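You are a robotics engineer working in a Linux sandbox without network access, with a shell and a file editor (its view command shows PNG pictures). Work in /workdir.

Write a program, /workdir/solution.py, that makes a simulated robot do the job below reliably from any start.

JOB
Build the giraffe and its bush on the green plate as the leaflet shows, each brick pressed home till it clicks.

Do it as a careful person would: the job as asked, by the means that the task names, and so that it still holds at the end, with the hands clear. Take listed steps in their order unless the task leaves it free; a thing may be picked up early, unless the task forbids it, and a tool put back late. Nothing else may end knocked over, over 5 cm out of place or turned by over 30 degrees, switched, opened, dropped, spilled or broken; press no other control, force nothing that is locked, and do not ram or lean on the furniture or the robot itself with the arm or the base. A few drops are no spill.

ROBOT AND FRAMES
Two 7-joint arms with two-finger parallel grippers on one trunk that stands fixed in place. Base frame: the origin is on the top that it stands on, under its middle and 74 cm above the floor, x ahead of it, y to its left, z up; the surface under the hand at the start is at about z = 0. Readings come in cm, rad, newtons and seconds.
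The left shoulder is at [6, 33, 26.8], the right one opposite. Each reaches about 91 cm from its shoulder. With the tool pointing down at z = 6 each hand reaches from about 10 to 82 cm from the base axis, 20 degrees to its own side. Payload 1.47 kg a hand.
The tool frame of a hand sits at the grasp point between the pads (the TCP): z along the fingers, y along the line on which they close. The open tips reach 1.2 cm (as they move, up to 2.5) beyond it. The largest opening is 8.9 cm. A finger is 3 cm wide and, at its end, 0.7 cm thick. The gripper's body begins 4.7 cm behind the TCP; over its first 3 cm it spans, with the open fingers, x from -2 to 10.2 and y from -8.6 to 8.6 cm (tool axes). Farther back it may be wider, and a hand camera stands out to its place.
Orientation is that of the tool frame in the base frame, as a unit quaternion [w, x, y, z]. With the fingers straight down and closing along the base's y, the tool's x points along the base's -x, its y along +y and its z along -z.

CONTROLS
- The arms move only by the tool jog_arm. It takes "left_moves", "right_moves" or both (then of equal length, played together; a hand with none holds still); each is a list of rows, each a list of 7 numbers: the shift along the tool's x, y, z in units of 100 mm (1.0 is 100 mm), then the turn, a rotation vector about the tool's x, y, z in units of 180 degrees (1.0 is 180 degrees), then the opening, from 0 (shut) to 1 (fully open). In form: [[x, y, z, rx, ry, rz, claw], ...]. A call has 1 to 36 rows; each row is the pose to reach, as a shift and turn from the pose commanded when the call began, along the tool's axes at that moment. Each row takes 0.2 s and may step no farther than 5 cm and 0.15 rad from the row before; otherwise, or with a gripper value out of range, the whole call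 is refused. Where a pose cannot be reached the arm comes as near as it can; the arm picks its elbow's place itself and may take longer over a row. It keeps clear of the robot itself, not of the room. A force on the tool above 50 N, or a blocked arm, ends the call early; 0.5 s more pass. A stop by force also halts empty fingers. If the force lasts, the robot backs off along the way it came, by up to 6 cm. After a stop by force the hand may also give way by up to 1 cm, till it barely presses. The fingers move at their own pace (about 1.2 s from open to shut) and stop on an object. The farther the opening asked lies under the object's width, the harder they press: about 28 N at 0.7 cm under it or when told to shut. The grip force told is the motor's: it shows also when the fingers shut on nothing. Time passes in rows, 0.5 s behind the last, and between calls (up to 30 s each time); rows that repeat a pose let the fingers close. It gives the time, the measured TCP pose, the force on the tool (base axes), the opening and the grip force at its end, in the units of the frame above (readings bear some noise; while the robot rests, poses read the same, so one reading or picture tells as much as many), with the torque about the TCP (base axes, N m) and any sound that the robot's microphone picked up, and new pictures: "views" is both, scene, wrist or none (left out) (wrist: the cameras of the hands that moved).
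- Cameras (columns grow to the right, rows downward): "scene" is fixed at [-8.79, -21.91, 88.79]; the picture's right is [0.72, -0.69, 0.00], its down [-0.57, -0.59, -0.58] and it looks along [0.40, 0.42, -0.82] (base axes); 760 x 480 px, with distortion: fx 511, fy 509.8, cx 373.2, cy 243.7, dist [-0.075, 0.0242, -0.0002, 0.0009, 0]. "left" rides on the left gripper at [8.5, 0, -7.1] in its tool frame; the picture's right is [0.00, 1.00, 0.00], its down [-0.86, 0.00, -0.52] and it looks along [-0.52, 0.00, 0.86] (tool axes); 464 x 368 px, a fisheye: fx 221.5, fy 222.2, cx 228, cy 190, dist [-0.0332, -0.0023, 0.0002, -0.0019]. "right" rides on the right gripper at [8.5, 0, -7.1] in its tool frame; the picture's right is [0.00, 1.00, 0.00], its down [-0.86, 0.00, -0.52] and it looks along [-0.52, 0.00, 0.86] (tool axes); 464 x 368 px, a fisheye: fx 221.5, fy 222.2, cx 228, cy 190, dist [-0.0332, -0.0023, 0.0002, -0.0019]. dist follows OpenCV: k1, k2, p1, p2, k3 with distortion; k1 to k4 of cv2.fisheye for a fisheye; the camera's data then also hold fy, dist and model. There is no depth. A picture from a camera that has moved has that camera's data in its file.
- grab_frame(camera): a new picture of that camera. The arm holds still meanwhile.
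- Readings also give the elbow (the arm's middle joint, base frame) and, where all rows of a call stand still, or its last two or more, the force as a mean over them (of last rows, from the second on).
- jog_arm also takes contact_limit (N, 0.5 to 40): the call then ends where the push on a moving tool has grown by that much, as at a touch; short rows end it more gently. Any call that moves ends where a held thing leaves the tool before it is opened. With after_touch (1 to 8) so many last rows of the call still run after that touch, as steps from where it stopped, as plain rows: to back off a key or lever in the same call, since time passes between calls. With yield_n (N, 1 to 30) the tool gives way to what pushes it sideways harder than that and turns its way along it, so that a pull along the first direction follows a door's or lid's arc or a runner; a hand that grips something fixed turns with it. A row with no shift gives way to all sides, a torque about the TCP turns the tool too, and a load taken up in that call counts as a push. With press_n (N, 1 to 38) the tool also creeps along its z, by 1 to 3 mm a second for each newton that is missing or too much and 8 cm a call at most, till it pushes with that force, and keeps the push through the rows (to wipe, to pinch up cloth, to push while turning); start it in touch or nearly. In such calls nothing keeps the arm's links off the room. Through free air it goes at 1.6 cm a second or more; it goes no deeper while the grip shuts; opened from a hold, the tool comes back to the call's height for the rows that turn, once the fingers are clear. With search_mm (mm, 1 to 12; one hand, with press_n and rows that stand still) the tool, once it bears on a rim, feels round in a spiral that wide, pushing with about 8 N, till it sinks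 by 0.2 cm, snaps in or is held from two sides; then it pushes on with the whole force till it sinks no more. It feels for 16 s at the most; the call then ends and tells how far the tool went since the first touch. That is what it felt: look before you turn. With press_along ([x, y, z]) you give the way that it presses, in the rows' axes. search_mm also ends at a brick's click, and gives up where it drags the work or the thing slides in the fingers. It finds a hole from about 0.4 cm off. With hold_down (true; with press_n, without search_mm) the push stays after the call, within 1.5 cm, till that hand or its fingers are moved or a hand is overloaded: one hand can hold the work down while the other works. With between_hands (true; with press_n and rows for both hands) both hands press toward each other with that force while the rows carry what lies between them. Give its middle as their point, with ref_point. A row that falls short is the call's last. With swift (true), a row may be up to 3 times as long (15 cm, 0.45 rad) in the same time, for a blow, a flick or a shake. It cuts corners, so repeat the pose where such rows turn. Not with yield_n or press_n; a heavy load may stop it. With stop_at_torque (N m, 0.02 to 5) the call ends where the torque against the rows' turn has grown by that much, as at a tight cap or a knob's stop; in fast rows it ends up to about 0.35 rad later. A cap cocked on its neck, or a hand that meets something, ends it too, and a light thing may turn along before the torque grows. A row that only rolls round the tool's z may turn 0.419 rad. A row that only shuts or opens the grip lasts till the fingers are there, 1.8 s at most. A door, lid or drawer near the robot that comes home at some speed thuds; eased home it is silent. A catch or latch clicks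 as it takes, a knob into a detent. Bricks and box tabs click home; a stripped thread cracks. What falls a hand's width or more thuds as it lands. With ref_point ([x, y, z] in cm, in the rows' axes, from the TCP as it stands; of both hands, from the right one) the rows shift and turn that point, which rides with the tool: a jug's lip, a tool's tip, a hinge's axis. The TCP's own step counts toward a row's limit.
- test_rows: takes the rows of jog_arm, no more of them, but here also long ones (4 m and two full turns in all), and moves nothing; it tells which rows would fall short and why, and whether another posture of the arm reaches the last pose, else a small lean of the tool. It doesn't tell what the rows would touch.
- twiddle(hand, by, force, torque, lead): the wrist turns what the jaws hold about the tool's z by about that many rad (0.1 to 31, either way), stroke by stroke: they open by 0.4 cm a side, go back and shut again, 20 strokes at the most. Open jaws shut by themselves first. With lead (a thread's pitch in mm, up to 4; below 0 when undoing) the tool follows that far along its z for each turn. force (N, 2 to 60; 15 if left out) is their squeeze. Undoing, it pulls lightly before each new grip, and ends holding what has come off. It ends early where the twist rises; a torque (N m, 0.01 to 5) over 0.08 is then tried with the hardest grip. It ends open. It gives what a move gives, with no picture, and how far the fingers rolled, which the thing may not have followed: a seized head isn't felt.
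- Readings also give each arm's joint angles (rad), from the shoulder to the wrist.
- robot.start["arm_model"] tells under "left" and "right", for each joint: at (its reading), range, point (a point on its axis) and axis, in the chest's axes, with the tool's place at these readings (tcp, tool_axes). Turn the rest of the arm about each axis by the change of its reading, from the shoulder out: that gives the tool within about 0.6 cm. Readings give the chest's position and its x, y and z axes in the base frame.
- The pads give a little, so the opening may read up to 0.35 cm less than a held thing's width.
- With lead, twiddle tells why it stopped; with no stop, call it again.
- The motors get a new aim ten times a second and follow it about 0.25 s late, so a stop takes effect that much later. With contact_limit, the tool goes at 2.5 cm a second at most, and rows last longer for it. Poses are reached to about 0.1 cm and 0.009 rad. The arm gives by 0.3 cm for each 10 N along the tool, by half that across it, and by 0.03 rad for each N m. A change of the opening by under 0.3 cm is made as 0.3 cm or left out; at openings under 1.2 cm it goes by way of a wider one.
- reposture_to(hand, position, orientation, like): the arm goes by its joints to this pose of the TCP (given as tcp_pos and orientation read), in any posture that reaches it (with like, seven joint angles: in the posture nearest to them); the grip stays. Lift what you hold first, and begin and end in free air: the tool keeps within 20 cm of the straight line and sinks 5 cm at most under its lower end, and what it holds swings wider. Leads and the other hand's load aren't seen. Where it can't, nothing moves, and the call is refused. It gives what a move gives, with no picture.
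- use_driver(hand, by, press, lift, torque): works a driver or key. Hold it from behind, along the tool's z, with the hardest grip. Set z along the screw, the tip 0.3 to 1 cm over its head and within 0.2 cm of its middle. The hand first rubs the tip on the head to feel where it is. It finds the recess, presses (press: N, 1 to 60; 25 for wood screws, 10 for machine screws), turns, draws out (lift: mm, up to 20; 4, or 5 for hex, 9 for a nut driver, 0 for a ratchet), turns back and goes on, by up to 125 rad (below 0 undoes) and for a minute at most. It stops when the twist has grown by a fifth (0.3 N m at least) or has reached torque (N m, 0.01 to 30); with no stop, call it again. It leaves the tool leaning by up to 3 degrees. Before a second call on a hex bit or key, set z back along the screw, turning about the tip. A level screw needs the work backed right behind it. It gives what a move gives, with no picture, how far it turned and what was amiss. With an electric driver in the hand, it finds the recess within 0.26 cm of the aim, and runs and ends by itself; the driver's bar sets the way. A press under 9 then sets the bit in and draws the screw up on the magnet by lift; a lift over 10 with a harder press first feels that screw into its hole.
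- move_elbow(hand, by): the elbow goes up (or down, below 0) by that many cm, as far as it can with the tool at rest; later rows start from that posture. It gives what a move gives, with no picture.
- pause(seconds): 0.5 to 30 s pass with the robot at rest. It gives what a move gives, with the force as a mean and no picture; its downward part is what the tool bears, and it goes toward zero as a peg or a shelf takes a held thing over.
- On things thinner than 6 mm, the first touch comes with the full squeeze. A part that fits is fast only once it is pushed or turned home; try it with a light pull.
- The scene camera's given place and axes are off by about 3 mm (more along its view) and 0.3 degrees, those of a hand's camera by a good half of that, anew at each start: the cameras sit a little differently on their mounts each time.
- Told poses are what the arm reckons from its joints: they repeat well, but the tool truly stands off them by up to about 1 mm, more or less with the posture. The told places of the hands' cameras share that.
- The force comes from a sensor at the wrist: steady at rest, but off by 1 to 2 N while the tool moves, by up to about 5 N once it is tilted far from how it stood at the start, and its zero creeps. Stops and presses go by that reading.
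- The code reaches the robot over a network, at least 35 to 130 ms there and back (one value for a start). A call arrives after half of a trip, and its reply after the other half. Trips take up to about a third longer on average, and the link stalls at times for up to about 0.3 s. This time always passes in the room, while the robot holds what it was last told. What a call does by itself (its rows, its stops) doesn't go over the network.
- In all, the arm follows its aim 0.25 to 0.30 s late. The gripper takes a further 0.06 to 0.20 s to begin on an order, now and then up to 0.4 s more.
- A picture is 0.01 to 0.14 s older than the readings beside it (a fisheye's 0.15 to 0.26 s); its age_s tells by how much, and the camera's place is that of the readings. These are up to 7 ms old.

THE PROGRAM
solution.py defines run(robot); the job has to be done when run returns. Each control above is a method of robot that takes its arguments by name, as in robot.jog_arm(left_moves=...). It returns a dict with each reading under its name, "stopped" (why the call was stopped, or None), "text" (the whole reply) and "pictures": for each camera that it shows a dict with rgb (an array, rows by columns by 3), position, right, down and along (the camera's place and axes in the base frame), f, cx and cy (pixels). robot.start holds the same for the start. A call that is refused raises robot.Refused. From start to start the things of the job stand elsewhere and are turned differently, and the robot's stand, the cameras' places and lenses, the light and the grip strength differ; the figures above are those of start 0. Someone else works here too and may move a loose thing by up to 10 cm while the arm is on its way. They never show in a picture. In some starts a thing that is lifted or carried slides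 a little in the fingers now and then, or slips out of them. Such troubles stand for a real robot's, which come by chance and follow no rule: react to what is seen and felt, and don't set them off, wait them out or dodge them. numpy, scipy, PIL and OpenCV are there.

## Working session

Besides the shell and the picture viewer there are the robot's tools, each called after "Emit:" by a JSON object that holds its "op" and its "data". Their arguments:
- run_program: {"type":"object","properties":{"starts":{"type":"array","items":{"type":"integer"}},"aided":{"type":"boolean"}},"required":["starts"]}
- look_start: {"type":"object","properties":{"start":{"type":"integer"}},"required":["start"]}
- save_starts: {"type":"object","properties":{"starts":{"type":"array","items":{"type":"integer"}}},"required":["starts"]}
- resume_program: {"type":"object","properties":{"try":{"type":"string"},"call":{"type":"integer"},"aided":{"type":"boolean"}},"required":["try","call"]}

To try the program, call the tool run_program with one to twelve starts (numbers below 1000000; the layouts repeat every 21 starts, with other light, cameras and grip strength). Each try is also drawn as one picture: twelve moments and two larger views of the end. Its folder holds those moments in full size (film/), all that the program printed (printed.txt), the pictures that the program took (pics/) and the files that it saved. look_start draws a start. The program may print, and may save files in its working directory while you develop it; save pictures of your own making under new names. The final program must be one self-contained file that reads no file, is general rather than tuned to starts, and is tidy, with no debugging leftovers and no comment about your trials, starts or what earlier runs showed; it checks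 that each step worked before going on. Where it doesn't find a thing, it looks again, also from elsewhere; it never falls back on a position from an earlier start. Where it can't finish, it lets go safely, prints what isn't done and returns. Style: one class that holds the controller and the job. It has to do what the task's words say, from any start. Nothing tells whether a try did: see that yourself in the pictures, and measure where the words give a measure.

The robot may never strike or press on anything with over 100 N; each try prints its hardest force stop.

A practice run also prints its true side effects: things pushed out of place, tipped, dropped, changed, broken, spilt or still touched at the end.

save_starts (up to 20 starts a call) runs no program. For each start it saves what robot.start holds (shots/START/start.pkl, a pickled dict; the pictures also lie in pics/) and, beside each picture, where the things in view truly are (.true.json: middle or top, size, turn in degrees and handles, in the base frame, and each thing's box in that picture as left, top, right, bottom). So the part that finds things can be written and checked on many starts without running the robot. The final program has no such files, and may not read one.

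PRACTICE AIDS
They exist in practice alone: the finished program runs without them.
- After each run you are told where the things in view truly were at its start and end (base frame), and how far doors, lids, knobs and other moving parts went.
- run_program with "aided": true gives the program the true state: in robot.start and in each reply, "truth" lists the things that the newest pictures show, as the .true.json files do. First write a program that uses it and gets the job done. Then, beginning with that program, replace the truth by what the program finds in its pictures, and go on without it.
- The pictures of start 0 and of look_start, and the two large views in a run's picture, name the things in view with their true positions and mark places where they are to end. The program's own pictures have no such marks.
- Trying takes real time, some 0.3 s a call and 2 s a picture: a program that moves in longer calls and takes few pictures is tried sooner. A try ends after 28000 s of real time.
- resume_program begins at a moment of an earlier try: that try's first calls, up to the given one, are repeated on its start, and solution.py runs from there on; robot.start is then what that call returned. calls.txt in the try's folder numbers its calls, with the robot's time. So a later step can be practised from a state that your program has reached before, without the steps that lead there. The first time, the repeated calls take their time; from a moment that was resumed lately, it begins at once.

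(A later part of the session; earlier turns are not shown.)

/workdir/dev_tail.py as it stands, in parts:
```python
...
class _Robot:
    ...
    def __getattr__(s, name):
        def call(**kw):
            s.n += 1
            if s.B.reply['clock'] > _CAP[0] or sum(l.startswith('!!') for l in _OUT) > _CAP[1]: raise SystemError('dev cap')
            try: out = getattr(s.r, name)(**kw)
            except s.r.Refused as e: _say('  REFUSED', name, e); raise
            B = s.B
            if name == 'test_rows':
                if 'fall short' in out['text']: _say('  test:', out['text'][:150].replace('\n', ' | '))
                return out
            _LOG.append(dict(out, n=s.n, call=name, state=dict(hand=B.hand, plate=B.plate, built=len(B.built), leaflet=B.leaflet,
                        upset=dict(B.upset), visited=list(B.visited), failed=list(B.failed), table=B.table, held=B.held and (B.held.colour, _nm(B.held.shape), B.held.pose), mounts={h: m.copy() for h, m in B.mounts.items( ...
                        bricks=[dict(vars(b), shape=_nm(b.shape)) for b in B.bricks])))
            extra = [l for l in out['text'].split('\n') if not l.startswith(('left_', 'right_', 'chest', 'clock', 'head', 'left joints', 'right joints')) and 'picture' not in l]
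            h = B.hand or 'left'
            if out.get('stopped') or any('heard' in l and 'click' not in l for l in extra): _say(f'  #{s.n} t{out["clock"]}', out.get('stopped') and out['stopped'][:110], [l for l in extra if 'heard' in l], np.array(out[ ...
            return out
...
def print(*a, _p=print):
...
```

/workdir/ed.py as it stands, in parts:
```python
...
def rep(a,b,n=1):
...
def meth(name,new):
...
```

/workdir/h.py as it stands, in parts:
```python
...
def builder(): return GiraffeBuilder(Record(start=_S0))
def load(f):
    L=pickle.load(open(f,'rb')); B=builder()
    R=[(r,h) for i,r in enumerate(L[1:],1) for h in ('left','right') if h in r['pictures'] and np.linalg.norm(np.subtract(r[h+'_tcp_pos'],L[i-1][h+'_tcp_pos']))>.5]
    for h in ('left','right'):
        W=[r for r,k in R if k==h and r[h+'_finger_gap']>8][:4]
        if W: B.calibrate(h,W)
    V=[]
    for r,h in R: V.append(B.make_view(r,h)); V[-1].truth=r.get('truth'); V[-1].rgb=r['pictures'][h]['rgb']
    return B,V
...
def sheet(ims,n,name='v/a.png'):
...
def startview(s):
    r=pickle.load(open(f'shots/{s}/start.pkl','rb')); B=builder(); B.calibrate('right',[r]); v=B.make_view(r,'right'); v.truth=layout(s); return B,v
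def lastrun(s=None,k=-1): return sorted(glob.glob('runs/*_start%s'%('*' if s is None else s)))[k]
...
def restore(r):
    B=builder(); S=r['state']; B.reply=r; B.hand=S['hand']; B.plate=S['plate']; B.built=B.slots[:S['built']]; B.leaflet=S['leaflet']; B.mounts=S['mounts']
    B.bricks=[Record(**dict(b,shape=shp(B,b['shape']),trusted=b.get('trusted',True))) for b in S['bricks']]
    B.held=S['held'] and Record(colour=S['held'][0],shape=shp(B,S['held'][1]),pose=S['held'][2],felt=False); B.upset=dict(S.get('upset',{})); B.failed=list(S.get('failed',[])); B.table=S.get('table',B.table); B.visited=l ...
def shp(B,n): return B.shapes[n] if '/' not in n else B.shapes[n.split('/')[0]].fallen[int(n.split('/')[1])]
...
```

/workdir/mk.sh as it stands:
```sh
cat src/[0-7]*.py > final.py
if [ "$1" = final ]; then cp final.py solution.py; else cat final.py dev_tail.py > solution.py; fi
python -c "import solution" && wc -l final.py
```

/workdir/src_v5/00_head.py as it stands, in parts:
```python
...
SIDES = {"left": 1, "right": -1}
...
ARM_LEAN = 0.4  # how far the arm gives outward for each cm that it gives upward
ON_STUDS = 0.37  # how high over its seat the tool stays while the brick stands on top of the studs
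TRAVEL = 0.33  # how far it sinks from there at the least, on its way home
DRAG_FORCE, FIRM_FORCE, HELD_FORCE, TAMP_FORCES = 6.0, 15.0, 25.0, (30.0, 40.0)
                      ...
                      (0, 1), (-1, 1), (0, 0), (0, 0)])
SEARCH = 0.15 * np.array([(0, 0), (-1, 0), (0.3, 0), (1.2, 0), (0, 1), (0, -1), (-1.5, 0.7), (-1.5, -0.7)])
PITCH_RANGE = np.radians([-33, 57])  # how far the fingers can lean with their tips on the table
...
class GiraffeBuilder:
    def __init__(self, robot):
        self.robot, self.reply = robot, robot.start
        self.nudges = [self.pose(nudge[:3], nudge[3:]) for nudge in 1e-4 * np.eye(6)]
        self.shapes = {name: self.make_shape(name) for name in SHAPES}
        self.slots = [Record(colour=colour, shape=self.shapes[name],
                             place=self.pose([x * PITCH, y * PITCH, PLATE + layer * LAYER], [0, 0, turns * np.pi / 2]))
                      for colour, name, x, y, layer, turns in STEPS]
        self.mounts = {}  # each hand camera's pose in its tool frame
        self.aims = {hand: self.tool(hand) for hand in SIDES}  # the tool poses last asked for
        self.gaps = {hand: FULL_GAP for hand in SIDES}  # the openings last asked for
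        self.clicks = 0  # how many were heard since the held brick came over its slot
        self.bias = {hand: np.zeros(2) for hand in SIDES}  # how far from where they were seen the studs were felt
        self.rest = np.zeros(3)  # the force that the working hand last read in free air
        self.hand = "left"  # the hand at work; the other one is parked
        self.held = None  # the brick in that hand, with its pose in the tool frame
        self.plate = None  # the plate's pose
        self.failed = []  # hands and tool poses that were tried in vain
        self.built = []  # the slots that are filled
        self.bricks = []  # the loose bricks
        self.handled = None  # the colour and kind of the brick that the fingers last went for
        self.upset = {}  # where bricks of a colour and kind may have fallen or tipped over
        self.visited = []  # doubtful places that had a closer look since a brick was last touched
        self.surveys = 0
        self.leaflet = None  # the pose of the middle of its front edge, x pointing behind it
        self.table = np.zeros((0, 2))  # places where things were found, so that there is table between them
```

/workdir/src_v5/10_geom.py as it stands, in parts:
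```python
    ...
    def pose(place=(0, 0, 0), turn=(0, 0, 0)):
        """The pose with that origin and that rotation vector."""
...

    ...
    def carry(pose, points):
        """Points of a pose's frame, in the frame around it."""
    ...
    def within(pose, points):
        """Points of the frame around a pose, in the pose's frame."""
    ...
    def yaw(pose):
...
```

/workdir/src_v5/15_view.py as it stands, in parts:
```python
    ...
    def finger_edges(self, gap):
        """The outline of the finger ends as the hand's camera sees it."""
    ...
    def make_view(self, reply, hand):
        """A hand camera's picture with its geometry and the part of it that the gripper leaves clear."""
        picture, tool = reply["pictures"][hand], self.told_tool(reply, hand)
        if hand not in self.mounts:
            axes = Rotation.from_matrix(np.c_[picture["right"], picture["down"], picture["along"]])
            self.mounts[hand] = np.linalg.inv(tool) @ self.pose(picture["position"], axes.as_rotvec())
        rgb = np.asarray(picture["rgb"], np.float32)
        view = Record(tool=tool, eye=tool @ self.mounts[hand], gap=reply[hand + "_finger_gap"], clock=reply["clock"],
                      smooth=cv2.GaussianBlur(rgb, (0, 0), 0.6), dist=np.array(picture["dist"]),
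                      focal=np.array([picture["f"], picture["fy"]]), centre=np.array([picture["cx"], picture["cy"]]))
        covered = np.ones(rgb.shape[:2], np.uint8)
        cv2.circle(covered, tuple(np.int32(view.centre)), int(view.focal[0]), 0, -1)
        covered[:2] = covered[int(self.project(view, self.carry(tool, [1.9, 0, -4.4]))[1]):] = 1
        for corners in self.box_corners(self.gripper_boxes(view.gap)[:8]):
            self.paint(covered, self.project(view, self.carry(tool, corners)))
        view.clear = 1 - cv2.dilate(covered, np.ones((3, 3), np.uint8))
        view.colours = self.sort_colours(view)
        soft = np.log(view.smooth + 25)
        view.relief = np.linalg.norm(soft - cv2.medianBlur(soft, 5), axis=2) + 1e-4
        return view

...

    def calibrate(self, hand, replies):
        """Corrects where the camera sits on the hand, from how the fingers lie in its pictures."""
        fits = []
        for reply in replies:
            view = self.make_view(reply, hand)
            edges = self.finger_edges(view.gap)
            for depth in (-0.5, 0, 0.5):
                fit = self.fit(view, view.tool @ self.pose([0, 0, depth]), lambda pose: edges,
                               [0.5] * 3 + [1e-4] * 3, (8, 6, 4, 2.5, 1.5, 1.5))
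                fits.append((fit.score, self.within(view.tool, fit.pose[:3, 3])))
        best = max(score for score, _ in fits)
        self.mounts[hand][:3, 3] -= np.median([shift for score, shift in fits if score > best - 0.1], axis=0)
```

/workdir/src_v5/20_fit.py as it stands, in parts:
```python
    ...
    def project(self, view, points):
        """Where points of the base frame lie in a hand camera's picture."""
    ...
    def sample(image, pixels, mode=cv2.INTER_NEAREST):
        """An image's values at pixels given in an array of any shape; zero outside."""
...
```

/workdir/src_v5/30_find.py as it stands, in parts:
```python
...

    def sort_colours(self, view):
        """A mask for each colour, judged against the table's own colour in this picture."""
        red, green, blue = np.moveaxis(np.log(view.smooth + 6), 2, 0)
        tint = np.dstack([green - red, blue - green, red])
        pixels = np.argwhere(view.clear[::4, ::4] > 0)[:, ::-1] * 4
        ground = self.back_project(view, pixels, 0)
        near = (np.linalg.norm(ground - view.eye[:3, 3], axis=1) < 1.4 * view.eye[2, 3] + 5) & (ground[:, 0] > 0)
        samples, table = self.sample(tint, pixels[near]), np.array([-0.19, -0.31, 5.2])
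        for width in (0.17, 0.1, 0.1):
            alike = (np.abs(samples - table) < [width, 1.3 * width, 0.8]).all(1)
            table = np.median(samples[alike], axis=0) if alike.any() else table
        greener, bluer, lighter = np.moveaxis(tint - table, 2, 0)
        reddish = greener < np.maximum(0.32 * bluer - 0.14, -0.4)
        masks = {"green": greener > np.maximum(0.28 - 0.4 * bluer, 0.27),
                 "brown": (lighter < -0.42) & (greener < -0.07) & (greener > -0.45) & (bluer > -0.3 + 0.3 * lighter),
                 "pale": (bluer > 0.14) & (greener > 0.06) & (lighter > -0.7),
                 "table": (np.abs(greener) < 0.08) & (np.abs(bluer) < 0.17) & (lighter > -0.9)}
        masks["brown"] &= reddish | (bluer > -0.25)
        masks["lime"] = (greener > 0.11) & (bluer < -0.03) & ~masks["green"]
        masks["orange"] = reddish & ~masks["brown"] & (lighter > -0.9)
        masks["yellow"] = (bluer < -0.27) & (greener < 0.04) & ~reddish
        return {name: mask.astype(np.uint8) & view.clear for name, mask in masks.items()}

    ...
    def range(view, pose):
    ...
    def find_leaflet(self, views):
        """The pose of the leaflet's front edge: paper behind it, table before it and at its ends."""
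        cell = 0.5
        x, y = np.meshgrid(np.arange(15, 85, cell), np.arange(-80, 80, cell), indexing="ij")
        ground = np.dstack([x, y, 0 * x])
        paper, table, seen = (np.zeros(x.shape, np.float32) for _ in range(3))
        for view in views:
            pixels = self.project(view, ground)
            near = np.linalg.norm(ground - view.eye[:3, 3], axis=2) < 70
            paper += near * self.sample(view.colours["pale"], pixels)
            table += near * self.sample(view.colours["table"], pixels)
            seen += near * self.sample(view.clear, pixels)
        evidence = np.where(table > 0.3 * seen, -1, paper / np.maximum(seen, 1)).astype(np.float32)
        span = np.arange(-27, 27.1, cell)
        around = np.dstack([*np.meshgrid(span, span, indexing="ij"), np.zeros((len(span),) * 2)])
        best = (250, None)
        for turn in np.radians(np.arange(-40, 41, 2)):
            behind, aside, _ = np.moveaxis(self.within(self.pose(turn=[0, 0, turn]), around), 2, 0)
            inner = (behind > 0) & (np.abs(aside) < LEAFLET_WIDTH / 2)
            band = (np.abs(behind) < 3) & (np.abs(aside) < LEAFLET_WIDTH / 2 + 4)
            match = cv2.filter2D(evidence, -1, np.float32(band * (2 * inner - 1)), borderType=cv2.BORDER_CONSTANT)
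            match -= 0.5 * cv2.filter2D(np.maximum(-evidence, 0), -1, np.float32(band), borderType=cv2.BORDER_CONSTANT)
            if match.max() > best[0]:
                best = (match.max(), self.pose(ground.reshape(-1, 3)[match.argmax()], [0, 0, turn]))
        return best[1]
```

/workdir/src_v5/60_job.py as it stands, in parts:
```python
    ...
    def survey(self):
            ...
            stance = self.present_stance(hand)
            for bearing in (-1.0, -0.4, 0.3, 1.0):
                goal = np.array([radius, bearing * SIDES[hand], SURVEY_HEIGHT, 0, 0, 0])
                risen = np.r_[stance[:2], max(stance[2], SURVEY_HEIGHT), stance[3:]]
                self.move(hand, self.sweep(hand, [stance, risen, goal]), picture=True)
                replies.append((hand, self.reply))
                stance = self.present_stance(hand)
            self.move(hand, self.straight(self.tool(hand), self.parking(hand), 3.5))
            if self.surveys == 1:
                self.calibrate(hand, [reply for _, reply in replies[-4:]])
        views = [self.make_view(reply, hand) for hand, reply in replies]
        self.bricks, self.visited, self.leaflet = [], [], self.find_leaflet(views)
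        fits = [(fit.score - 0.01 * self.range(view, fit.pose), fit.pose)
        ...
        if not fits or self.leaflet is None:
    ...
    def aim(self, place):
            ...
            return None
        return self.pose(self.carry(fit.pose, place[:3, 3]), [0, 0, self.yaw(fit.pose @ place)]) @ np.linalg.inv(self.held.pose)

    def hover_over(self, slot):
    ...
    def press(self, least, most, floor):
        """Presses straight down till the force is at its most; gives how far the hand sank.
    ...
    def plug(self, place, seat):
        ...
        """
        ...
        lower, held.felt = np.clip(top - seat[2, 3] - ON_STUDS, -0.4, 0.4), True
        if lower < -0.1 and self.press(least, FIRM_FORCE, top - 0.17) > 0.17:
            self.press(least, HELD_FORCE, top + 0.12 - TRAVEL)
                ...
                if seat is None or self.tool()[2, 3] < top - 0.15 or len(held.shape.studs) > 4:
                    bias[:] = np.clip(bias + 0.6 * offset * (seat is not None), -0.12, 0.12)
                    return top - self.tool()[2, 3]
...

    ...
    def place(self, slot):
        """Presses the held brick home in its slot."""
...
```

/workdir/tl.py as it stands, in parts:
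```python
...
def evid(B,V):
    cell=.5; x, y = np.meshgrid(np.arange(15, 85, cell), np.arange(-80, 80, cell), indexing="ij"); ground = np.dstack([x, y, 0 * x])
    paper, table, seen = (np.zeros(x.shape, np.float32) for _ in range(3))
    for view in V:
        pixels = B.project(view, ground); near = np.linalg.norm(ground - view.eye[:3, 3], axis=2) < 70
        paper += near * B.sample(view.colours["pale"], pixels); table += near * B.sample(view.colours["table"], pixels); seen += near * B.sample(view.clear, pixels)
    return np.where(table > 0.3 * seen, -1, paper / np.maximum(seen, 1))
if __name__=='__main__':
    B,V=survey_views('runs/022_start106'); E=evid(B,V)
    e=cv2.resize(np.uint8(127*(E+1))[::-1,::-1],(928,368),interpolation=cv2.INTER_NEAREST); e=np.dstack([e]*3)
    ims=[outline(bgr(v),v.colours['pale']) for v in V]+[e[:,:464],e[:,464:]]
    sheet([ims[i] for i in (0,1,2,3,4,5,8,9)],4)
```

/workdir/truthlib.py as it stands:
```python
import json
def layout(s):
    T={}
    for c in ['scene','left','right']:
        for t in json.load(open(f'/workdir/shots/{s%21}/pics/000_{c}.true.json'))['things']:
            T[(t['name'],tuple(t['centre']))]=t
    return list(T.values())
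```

Emit:
{"op": "save_starts", "data": {"starts": [220,221,222,223,224,225,226,227,228,229,230,231,232,233,234,235,236,237,238,239]}}

```text
shots/220: start.pkl, pics/000_scene.true.json, pics/000_right.true.json, pics/000_left.true.json
shots/221: start.pkl, pics/000_scene.true.json, pics/000_right.true.json, pics/000_left.true.json
shots/222: start.pkl, pics/000_scene.true.json, pics/000_right.true.json, pics/000_left.true.json
shots/223: start.pkl, pics/000_scene.true.json, pics/000_right.true.json, pics/000_left.true.json
shots/224: start.pkl, pics/000_scene.true.json, pics/000_right.true.json, pics/000_left.true.json
shots/225: start.pkl, pics/000_scene.true.json, pics/000_right.true.json, pics/000_left.true.json
shots/226: start.pkl, pics/000_scene.true.json, pics/000_right.true.json, pics/000_left.true.json
shots/227: start.pkl, pics/000_scene.true.json, pics/000_right.true.json, pics/000_left.true.json
shots/228: start.pkl, pics/000_scene.true.json, pics/000_right.true.json, pics/000_left.true.json
shots/229: start.pkl, pics/000_scene.true.json, pics/000_right.true.json, pics/000_left.true.json
shots/230: start.pkl, pics/000_scene.true.json, pics/000_right.true.json, pics/000_left.true.json
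shots/231: start.pkl, pics/000_scene.true.json, pics/000_right.true.json, pics/000_left.true.json
shots/232: start.pkl, pics/000_scene.true.json, pics/000_right.true.json, pics/000_left.true.json
shots/233: start.pkl, pics/000_scene.true.json, pics/000_right.true.json, pics/000_left.true.json
shots/234: start.pkl, pics/000_scene.true.json, pics/000_right.true.json, pics/000_left.true.json
shots/235: start.pkl, pics/000_scene.true.json, pics/000_right.true.json, pics/000_left.true.json
shots/236: start.pkl, pics/000_scene.true.json, pics/000_right.true.json, pics/000_left.true.json
shots/237: start.pkl, pics/000_scene.true.json, pics/000_right.true.json, pics/000_left.true.json
shots/238: start.pkl, pics/000_scene.true.json, pics/000_right.true.json, pics/000_left.true.json
shots/239: start.pkl, pics/000_scene.true.json, pics/000_right.true.json, pics/000_left.true.json
```

Emit:
{"op": "save_starts", "data": {"starts": [240,241,242,243,244,245,246,247,248,249,250,251,252,253,254,255,256,257,258,106]}}

```text
shots/240: start.pkl, pics/000_scene.true.json, pics/000_right.true.json, pics/000_left.true.json
shots/241: start.pkl, pics/000_scene.true.json, pics/000_right.true.json, pics/000_left.true.json
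shots/242: start.pkl, pics/000_scene.true.json, pics/000_right.true.json, pics/000_left.true.json
shots/243: start.pkl, pics/000_scene.true.json, pics/000_right.true.json, pics/000_left.true.json
shots/244: start.pkl, pics/000_scene.true.json, pics/000_right.true.json, pics/000_left.true.json
shots/245: start.pkl, pics/000_scene.true.json, pics/000_right.true.json, pics/000_left.true.json
shots/246: start.pkl, pics/000_scene.true.json, pics/000_right.true.json, pics/000_left.true.json
shots/247: start.pkl, pics/000_scene.true.json, pics/000_right.true.json, pics/000_left.true.json
shots/248: start.pkl, pics/000_scene.true.json, pics/000_right.true.json, pics/000_left.true.json
shots/249: start.pkl, pics/000_scene.true.json, pics/000_right.true.json, pics/000_left.true.json
shots/250: start.pkl, pics/000_scene.true.json, pics/000_right.true.json, pics/000_left.true.json
shots/251: start.pkl, pics/000_scene.true.json, pics/000_right.true.json, pics/000_left.true.json
shots/252: start.pkl, pics/000_scene.true.json, pics/000_right.true.json, pics/000_left.true.json
shots/253: start.pkl, pics/000_scene.true.json, pics/000_right.true.json, pics/000_left.true.json
shots/254: start.pkl, pics/000_scene.true.json, pics/000_right.true.json, pics/000_left.true.json
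shots/255: start.pkl, pics/000_scene.true.json, pics/000_right.true.json, pics/000_left.true.json
shots/256: start.pkl, pics/000_scene.true.json, pics/000_right.true.json, pics/000_left.true.json
shots/257: start.pkl, pics/000_scene.true.json, pics/000_right.true.json, pics/000_left.true.json
shots/258: start.pkl, pics/000_scene.true.json, pics/000_right.true.json, pics/000_left.true.json
shots/106: start.pkl, pics/000_scene.true.json, pics/000_right.true.json, pics/000_left.true.json
```

```bash
cd /workdir; cat > tx.py <<'EOF'
from h import *
import os
ims=[]; S=sorted(int(s) for s in os.listdir('shots') if s.isdigit())
rows=[]
for s in S:
    r=pickle.load(open(f'shots/{s}/start.pkl','rb')); o=[s]
    for h in ('left','right'):
        rgb=r['pictures'][h]['rgb'].astype(np.float32); b=np.log(np.median(rgb[345:365,150:310].reshape(-1,3),0)+6)
        g=cv2.cvtColor(rgb,cv2.COLOR_RGB2GRAY); noise=np.std((g-cv2.GaussianBlur(g,(0,0),2))[345:365,190:270])
        o+=[b[1]-b[0],b[2]-b[1],b[0],noise]
    rows.append(o)
R=np.array(rows); X=np.vstack([R[:,1:5],R[:,5:9]]); n=len(R)
print(np.percentile(X,[0,2,10,50,90,98,100],axis=0).round(2))
z=np.abs(X-np.median(X,0))/(1.48*np.median(np.abs(X-np.median(X,0)),0)); o=np.argsort(-z.max(1))[:15]
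for i in o:
    s=int(R[i%n,0]); h=('left','right')[i//n]; im=pickle.load(open(f'shots/{s}/start.pkl','rb'))['pictures'][h]['rgb'][...,::-1].astype(np.uint8); im=cv2.resize(im,None,fx=.7,fy=.7,interpolation=cv2.INTER_AREA)
    cv2.putText(im,f'{s}{h[0]} {X[i].round(2)}',(4,14),0,.45,(255,255,255),1); ims.append(im)
sheet(ims,5); print(n)
EOF
python tx.py
```

```text
[[-0.41 -0.38  4.69  0.57]
 [-0.21 -0.23  4.82  0.58]
 [-0.18 -0.18  4.89  0.68]
 [-0.11 -0.12  5.04  1.24]
 [-0.03 -0.04  5.21  2.11]
 [-0.01  0.    5.34  2.61]
 [ 0.02  0.02  5.45  5.59]]
86
```

View /workdir/v/a.png

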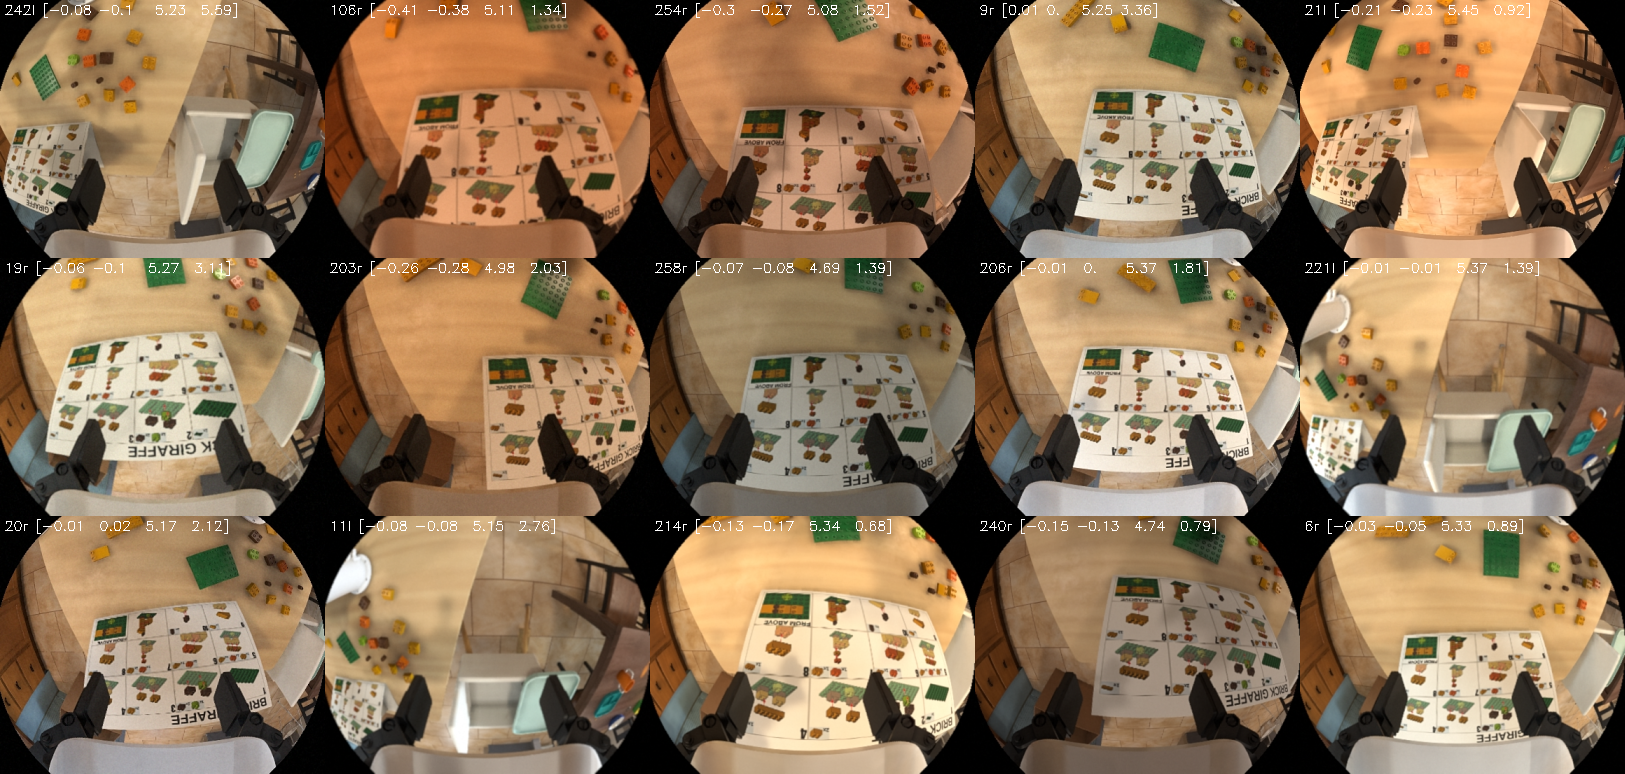

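```bash
cd /workdir && cat > /tmp/p2.py <<'EOF'
import sys; sys.path.insert(0,'/workdir')
from ed import *
rep('''    def sort_colours(self, view):
        """A mask for each colour, judged against the table's own colour in this picture."""
        red, green, blue = np.moveaxis(np.log(view.smooth + 6), 2, 0)
        tint = np.dstack([green - red, blue - green, red])
''','''    def sort_colours(self, view, table):
        """A mask for each colour, judged against the table, whose tint in this picture is near to the given one."""
''')
rep('''        samples, table = self.sample(tint, pixels[near]), np.array([-0.19, -0.31, 5.2])
        for width in (0.17, 0.1, 0.1):
            alike = (np.abs(samples - table) < [width, 1.3 * width, 0.8]).all(1)
            table = np.median(samples[alike], axis=0) if alike.any() else table
        greener, bluer, lighter = np.moveaxis(tint - table, 2, 0)
''','''        samples = self.sample(view.tint, pixels[near])
        for _ in range(2):
            alike = (np.abs(samples - table) < [0.1, 0.13, 0.8]).all(1)
            table = np.median(samples[alike], axis=0) if alike.any() else table
        greener, bluer, lighter = np.moveaxis(view.tint - table, 2, 0)
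''')
rep('''        view.colours = self.sort_colours(view)
''','''        red, green, blue = np.moveaxis(np.log(view.smooth + 6), 2, 0)
        view.tint = np.dstack([green - red, blue - green, red])
        if hand in self.table_tints:
            view.colours = self.sort_colours(view, self.table_tints[hand])
''')
meth('calibrate','''
    def calibrate(self, hand, replies):
        """Learns where a camera sits, from the fingers in its pictures, and what tint it gives the table between the arms."""
        table = np.array(list(product(range(12, 36), range(-28, 29), [0])))
        fits, tints = [], []
        for view in (self.make_view(reply, hand) for reply in replies):
            pixels, edges = self.project(view, table), self.finger_edges(view.gap)
            near = np.linalg.norm(table - view.eye[:3, 3], axis=1) < 1.4 * view.eye[2, 3] + 5
            tints.append(self.sample(view.tint, pixels[near & (self.sample(view.clear, pixels) > 0.5)]))
            for depth in (-0.5, 0, 0.5):
                fit = self.fit(view, view.tool @ self.pose([0, 0, depth]), lambda pose: edges,
                               [0.5] * 3 + [1e-4] * 3, (8, 6, 4, 2.5, 1.5, 1.5))
                fits.append((fit.score, self.within(view.tool, fit.pose[:3, 3])))
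        best = max(score for score, _ in fits)
        self.mounts[hand][:3, 3] -= np.median([shift for score, shift in fits if score > best - 0.1], axis=0)
        self.table_tints[hand] = np.median(np.vstack(tints), axis=0)
''')
rep('''        self.aims = {hand''','''        self.table_tints = {}  # how the table looks to each of them
        self.aims = {hand''')
rep('''            if self.surveys == 1:
                self.calibrate''','''            if hand not in self.table_tints:
                self.calibrate''')
rep('self.press(least, FIRM_FORCE, top - 0.17) > 0.17','self.press(least, max(least, 8), top - 0.17) > 0.17')
rep('''self.bias = {hand: np.zeros(2) for hand in SIDES}  # how far from where they were seen the studs were felt''','''self.bias = {hand: np.zeros(2) for hand in SIDES}  # how far from where they were seen the studs were felt''')
rep('''bias[:] = np.clip(bias + 0.6 * offset * (seat is not None), -0.12, 0.12)''','''bias[:] = np.clip(bias + 0.25 * offset, -0.1, 0.1)''')
rep('''        return self.pose(self.carry(fit.pose, place[:3, 3]), [0, 0, self.yaw(fit.pose @ place)]) @ np.linalg.inv(self.held.pose)
''','''        target = self.pose(self.carry(fit.pose, place[:3, 3]), [0, 0, self.yaw(fit.pose @ place)])
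        return target @ np.linalg.inv(self.pose(HELD_OFFSET) @ self.held.pose)
''')
rep('''ON_STUDS = 0.37''','''HELD_OFFSET = (0.055, -0.01, 0)  # how much nearer to the camera a held brick is than its outline makes it seem
ON_STUDS = 0.37''')
rep('''SEARCH = 0.15 * np.array([(0, 0), (-1, 0), (0.3, 0), (1.2, 0), (0, 1), (0, -1), (-1.5, 0.7), (-1.5, -0.7)])''',
'''SEARCH = 0.15 * np.array([(0, 0), (-1, 0.3), (0.8, 0), (-0.3, 1), (-0.3, -1), (-1.5, 0.7), (-1.5, -0.7), (1.3, 0.7),
                          (1.3, -0.7), (-2.3, 0)])''')
s=open('/workdir/dev_tail.py').read()
s=s.replace("table=B.table,","table=B.table, tints=dict(B.table_tints),")
s=s.replace("            B = s.B\n","            B = s.B\n            for p in out.get('pictures', {}).values(): p['rgb'] = globals().get('_cast', lambda x: x)(p['rgb'])\n")
open('/workdir/dev_tail.py','w').write(s)
s=open('/workdir/h.py').read()
s=s.replace("B.mounts=S['mounts']","B.mounts=S['mounts']; B.table_tints=dict(S.get('tints') or {h:np.array([-.22,-.37,5.15]) for h in SIDES})").replace("felt=False)","felt=False,score=0)")
open('/workdir/h.py','w').write(s)
EOF
python /tmp/p2.py && sh mk.sh && cat > tl2.py <<'EOF'
from h import *
import h as H
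src=open('src/30_find.py').read()
for d in sorted(glob.glob('runs/02[23]_*')):
    L=pickle.load(open(d+'/log00.pkl','rb')); r0=next(r for r in L if r['state']['leaflet'] is not None); B=builder()
    R=[(h,r) for r in L if r['n']<r0['n'] and r['call']=='jog_arm' for h in ('left','right') if h in r['pictures']]
    for h in SIDES: B.calibrate(h,[r for k,r in R if k==h])
    V=[B.make_view(r,h) for h,r in R]
    best=[]; f=cv2.filter2D
    def g(a,*x,**k):
        o=f(a,*x,**k); best.append(o); return o
    cv2.filter2D=g; lf=B.find_leaflet(V); cv2.filter2D=f
    M=np.max(best[::2],0); i,j=np.unravel_index(M.argmax(),M.shape); m=M.max(); M[max(0,i-12):i+12,max(0,j-50):j+50]=0
    print(d[-3:],lf[:2,3],round(np.degrees(B.yaw(lf))),round(m),round(M.max()),end=' | ')
EOF
python tl2.py
```

```text
1741 final.py
105 [48. 15.] 4 567 222 | 106 [46.5  7. ] 2 546 346 | 107 [50.  12.5] -2 484 329 | 108 [48.  21.5] 4 515 199 | 109 [43.5 19.5] -4 581 249 | 110 [46. 20.] -6 519 203 | 111 [49.5  8.5] 2 497 237 | 112 [49.5 10.5] 0 504 342 | 113 [41.5 11.5] 2 496 306 | 114 [41. 17.] -2 610 252 | 115 [ 42.5 -22. ] -4 545 462 | 116 [49.  10.5] 2 507 298 | 111 [49.5  8. ] 2 502 233 | 116 [49.  10.5] 2 519 302 | 117 [43.  15.5] -2 553 228 | 118 [48.5 16. ] -2 528 198 | 119 [49. 23.] 2 496 227 | 120 [44.5 14. ] -2 542 235 | 121 [48.  16.5] 6 559 339 | 122 [41.5 13. ] -2 544 271 | 123 [44. 13.] -2 512 239 | 124 [ 43.5 -27.5] 4 549 476 | 125 [41.5  7.5] 8 547 366 | 
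```

```bash
cd /workdir && cat > tl3.py <<'EOF'
from h import *
from tl import evid
ims=[]
for d in ['runs/022_start115','runs/023_start124','runs/023_start125','runs/022_start106']:
    L=pickle.load(open(d+'/log00.pkl','rb')); r0=next(r for r in L if r['state']['leaflet'] is not None); B=builder()
    R=[(h,r) for r in L if r['n']<r0['n'] and r['call']=='jog_arm' for h in ('left','right') if h in r['pictures']]
    for h in SIDES: B.calibrate(h,[r for k,r in R if k==h])
    V=[B.make_view(r,h) for h,r in R]; E=evid(B,V)
    ims.append(np.dstack([cv2.resize(np.uint8(127*(E+1))[::-1,::-1],None,fx=2,fy=2,interpolation=cv2.INTER_NEAREST)]*3))
sheet(ims,2)
EOF
python tl3.py
```

```text
(no output)
```

View /workdir/v/a.png

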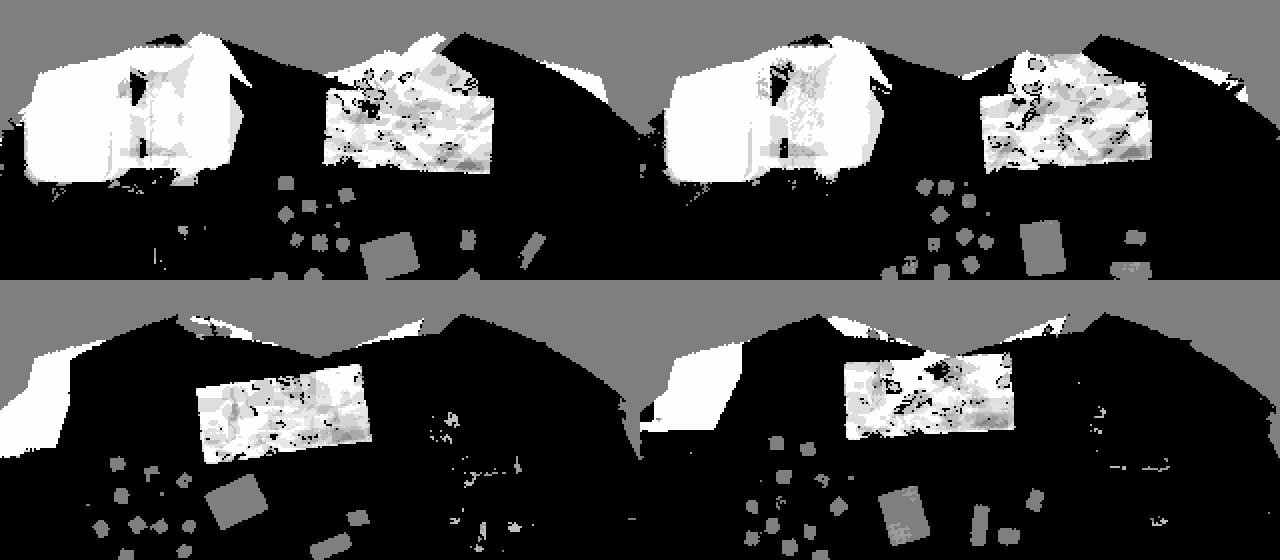

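```bash
cd /workdir && cat > /tmp/p3.py <<'EOF'
import sys; sys.path.insert(0,'/workdir')
from ed import *
rep('''        paper, table, seen = (np.zeros(x.shape, np.float32) for _ in range(3))
        for view in views:
            pixels = self.project(view, ground)
            near = np.linalg.norm(ground - view.eye[:3, 3], axis=2) < 70
            paper += near * self.sample(view.colours["pale"], pixels)
            table += near * self.sample(view.colours["table"], pixels)
            seen += near * self.sample(view.clear, pixels)
        evidence = np.where(table > 0.3 * seen, -1, paper / np.maximum(seen, 1)).astype(np.float32)
''','''        paper, ink, table, seen = (np.zeros(x.shape, np.float32) for _ in range(4))
        for view in views:
            pixels = self.project(view, ground)
            near = np.linalg.norm(ground - view.eye[:3, 3], axis=2) < 70
            paper += near * self.sample(view.colours["pale"], pixels)
            ink += near * self.sample(view.colours["yellow"] | view.colours["green"] | view.colours["brown"], pixels)
            table += near * self.sample(view.colours["table"], pixels)
            seen += near * self.sample(view.clear, pixels)
        printed = cv2.blur(np.float32((ink > 0.1 * seen) & (paper > 0.1 * seen)), (21, 21)) > 0.03
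        evidence = np.where(table > 0.3 * seen, -1, printed * paper / np.maximum(seen, 1)).astype(np.float32)
''')
rep('paper behind it, table before it','printed paper behind it, table before it')
EOF
python /tmp/p3.py && sh mk.sh && python tl2.py
```

```text
1743 final.py
105 [48. 15.] 4 568 200 | 106 [46.5  7. ] 2 546 224 | 107 [50.  12.5] -2 485 188 | 108 [48.  21.5] 4 515 196 | 109 [43.5 19.5] -4 560 202 | 110 [46.5 20. ] -8 504 202 | 111 [49.5  8.5] 2 497 234 | 112 [49.5 10.5] 0 504 188 | 113 [41.5 11.5] 2 494 310 | 114 [41. 17.] -2 590 275 | 115 [ 42.5 -22. ] -4 531 460 | 116 [49.  10.5] 2 507 184 | 111 [49.5  8. ] 2 502 234 | 116 [49.  10.5] 2 519 196 | 117 [43.  15.5] -2 533 222 | 118 [48.5 16. ] -2 528 198 | 119 [49. 23.] 2 495 209 | 120 [44.5 14. ] -2 531 200 | 121 [48.  16.5] 6 550 247 | 122 [41.5 13. ] -2 535 240 | 123 [44. 13.] -2 499 232 | 124 [ 43.5 -27.5] 4 543 455 | 125 [42.   7.5] 8 480 265 | 
```

```bash
cd /workdir && cat > /tmp/p4.py <<'EOF'
import sys; sys.path.insert(0,'/workdir')
from ed import *
rep(''' | view.colours["green"] | view.colours["brown"], pixels)''',''', pixels)''')
rep('''(21, 21)) > 0.03''','''(25, 25)) > 0.01''')
EOF
python /tmp/p4.py && sh mk.sh && python tl2.py
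```

```text
1743 final.py
105 [48. 15.] 4 567 200 | 106 [46.5  7. ] 2 546 224 | 107 [50.  12.5] -2 484 214 | 108 [48.  21.5] 4 515 196 | 109 [43.5 19.5] -4 581 194 | 110 [46. 20.] -6 519 202 | 111 [49.5  8.5] 2 497 196 | 112 [49.5 10.5] 0 504 188 | 113 [41.5 11.5] 2 496 251 | 114 [41. 17.] -2 611 253 | 115 [ 42.5 -22. ] -4 532 205 | 116 [49.  10.5] 2 507 208 | 111 [49.5  8. ] 2 502 206 | 116 [49.  10.5] 2 519 202 | 117 [43.  15.5] -2 553 223 | 118 [48.5 16. ] -2 528 198 | 119 [49. 23.] 2 496 202 | 120 [44.5 14. ] -2 542 194 | 121 [48.  16.5] 6 559 198 | 122 [41.5 13. ] -2 544 245 | 123 [44. 13.] -2 512 220 | 124 [ 43.5 -27.5] 4 549 204 | 125 [42.   7.5] 8 492 260 | 
```

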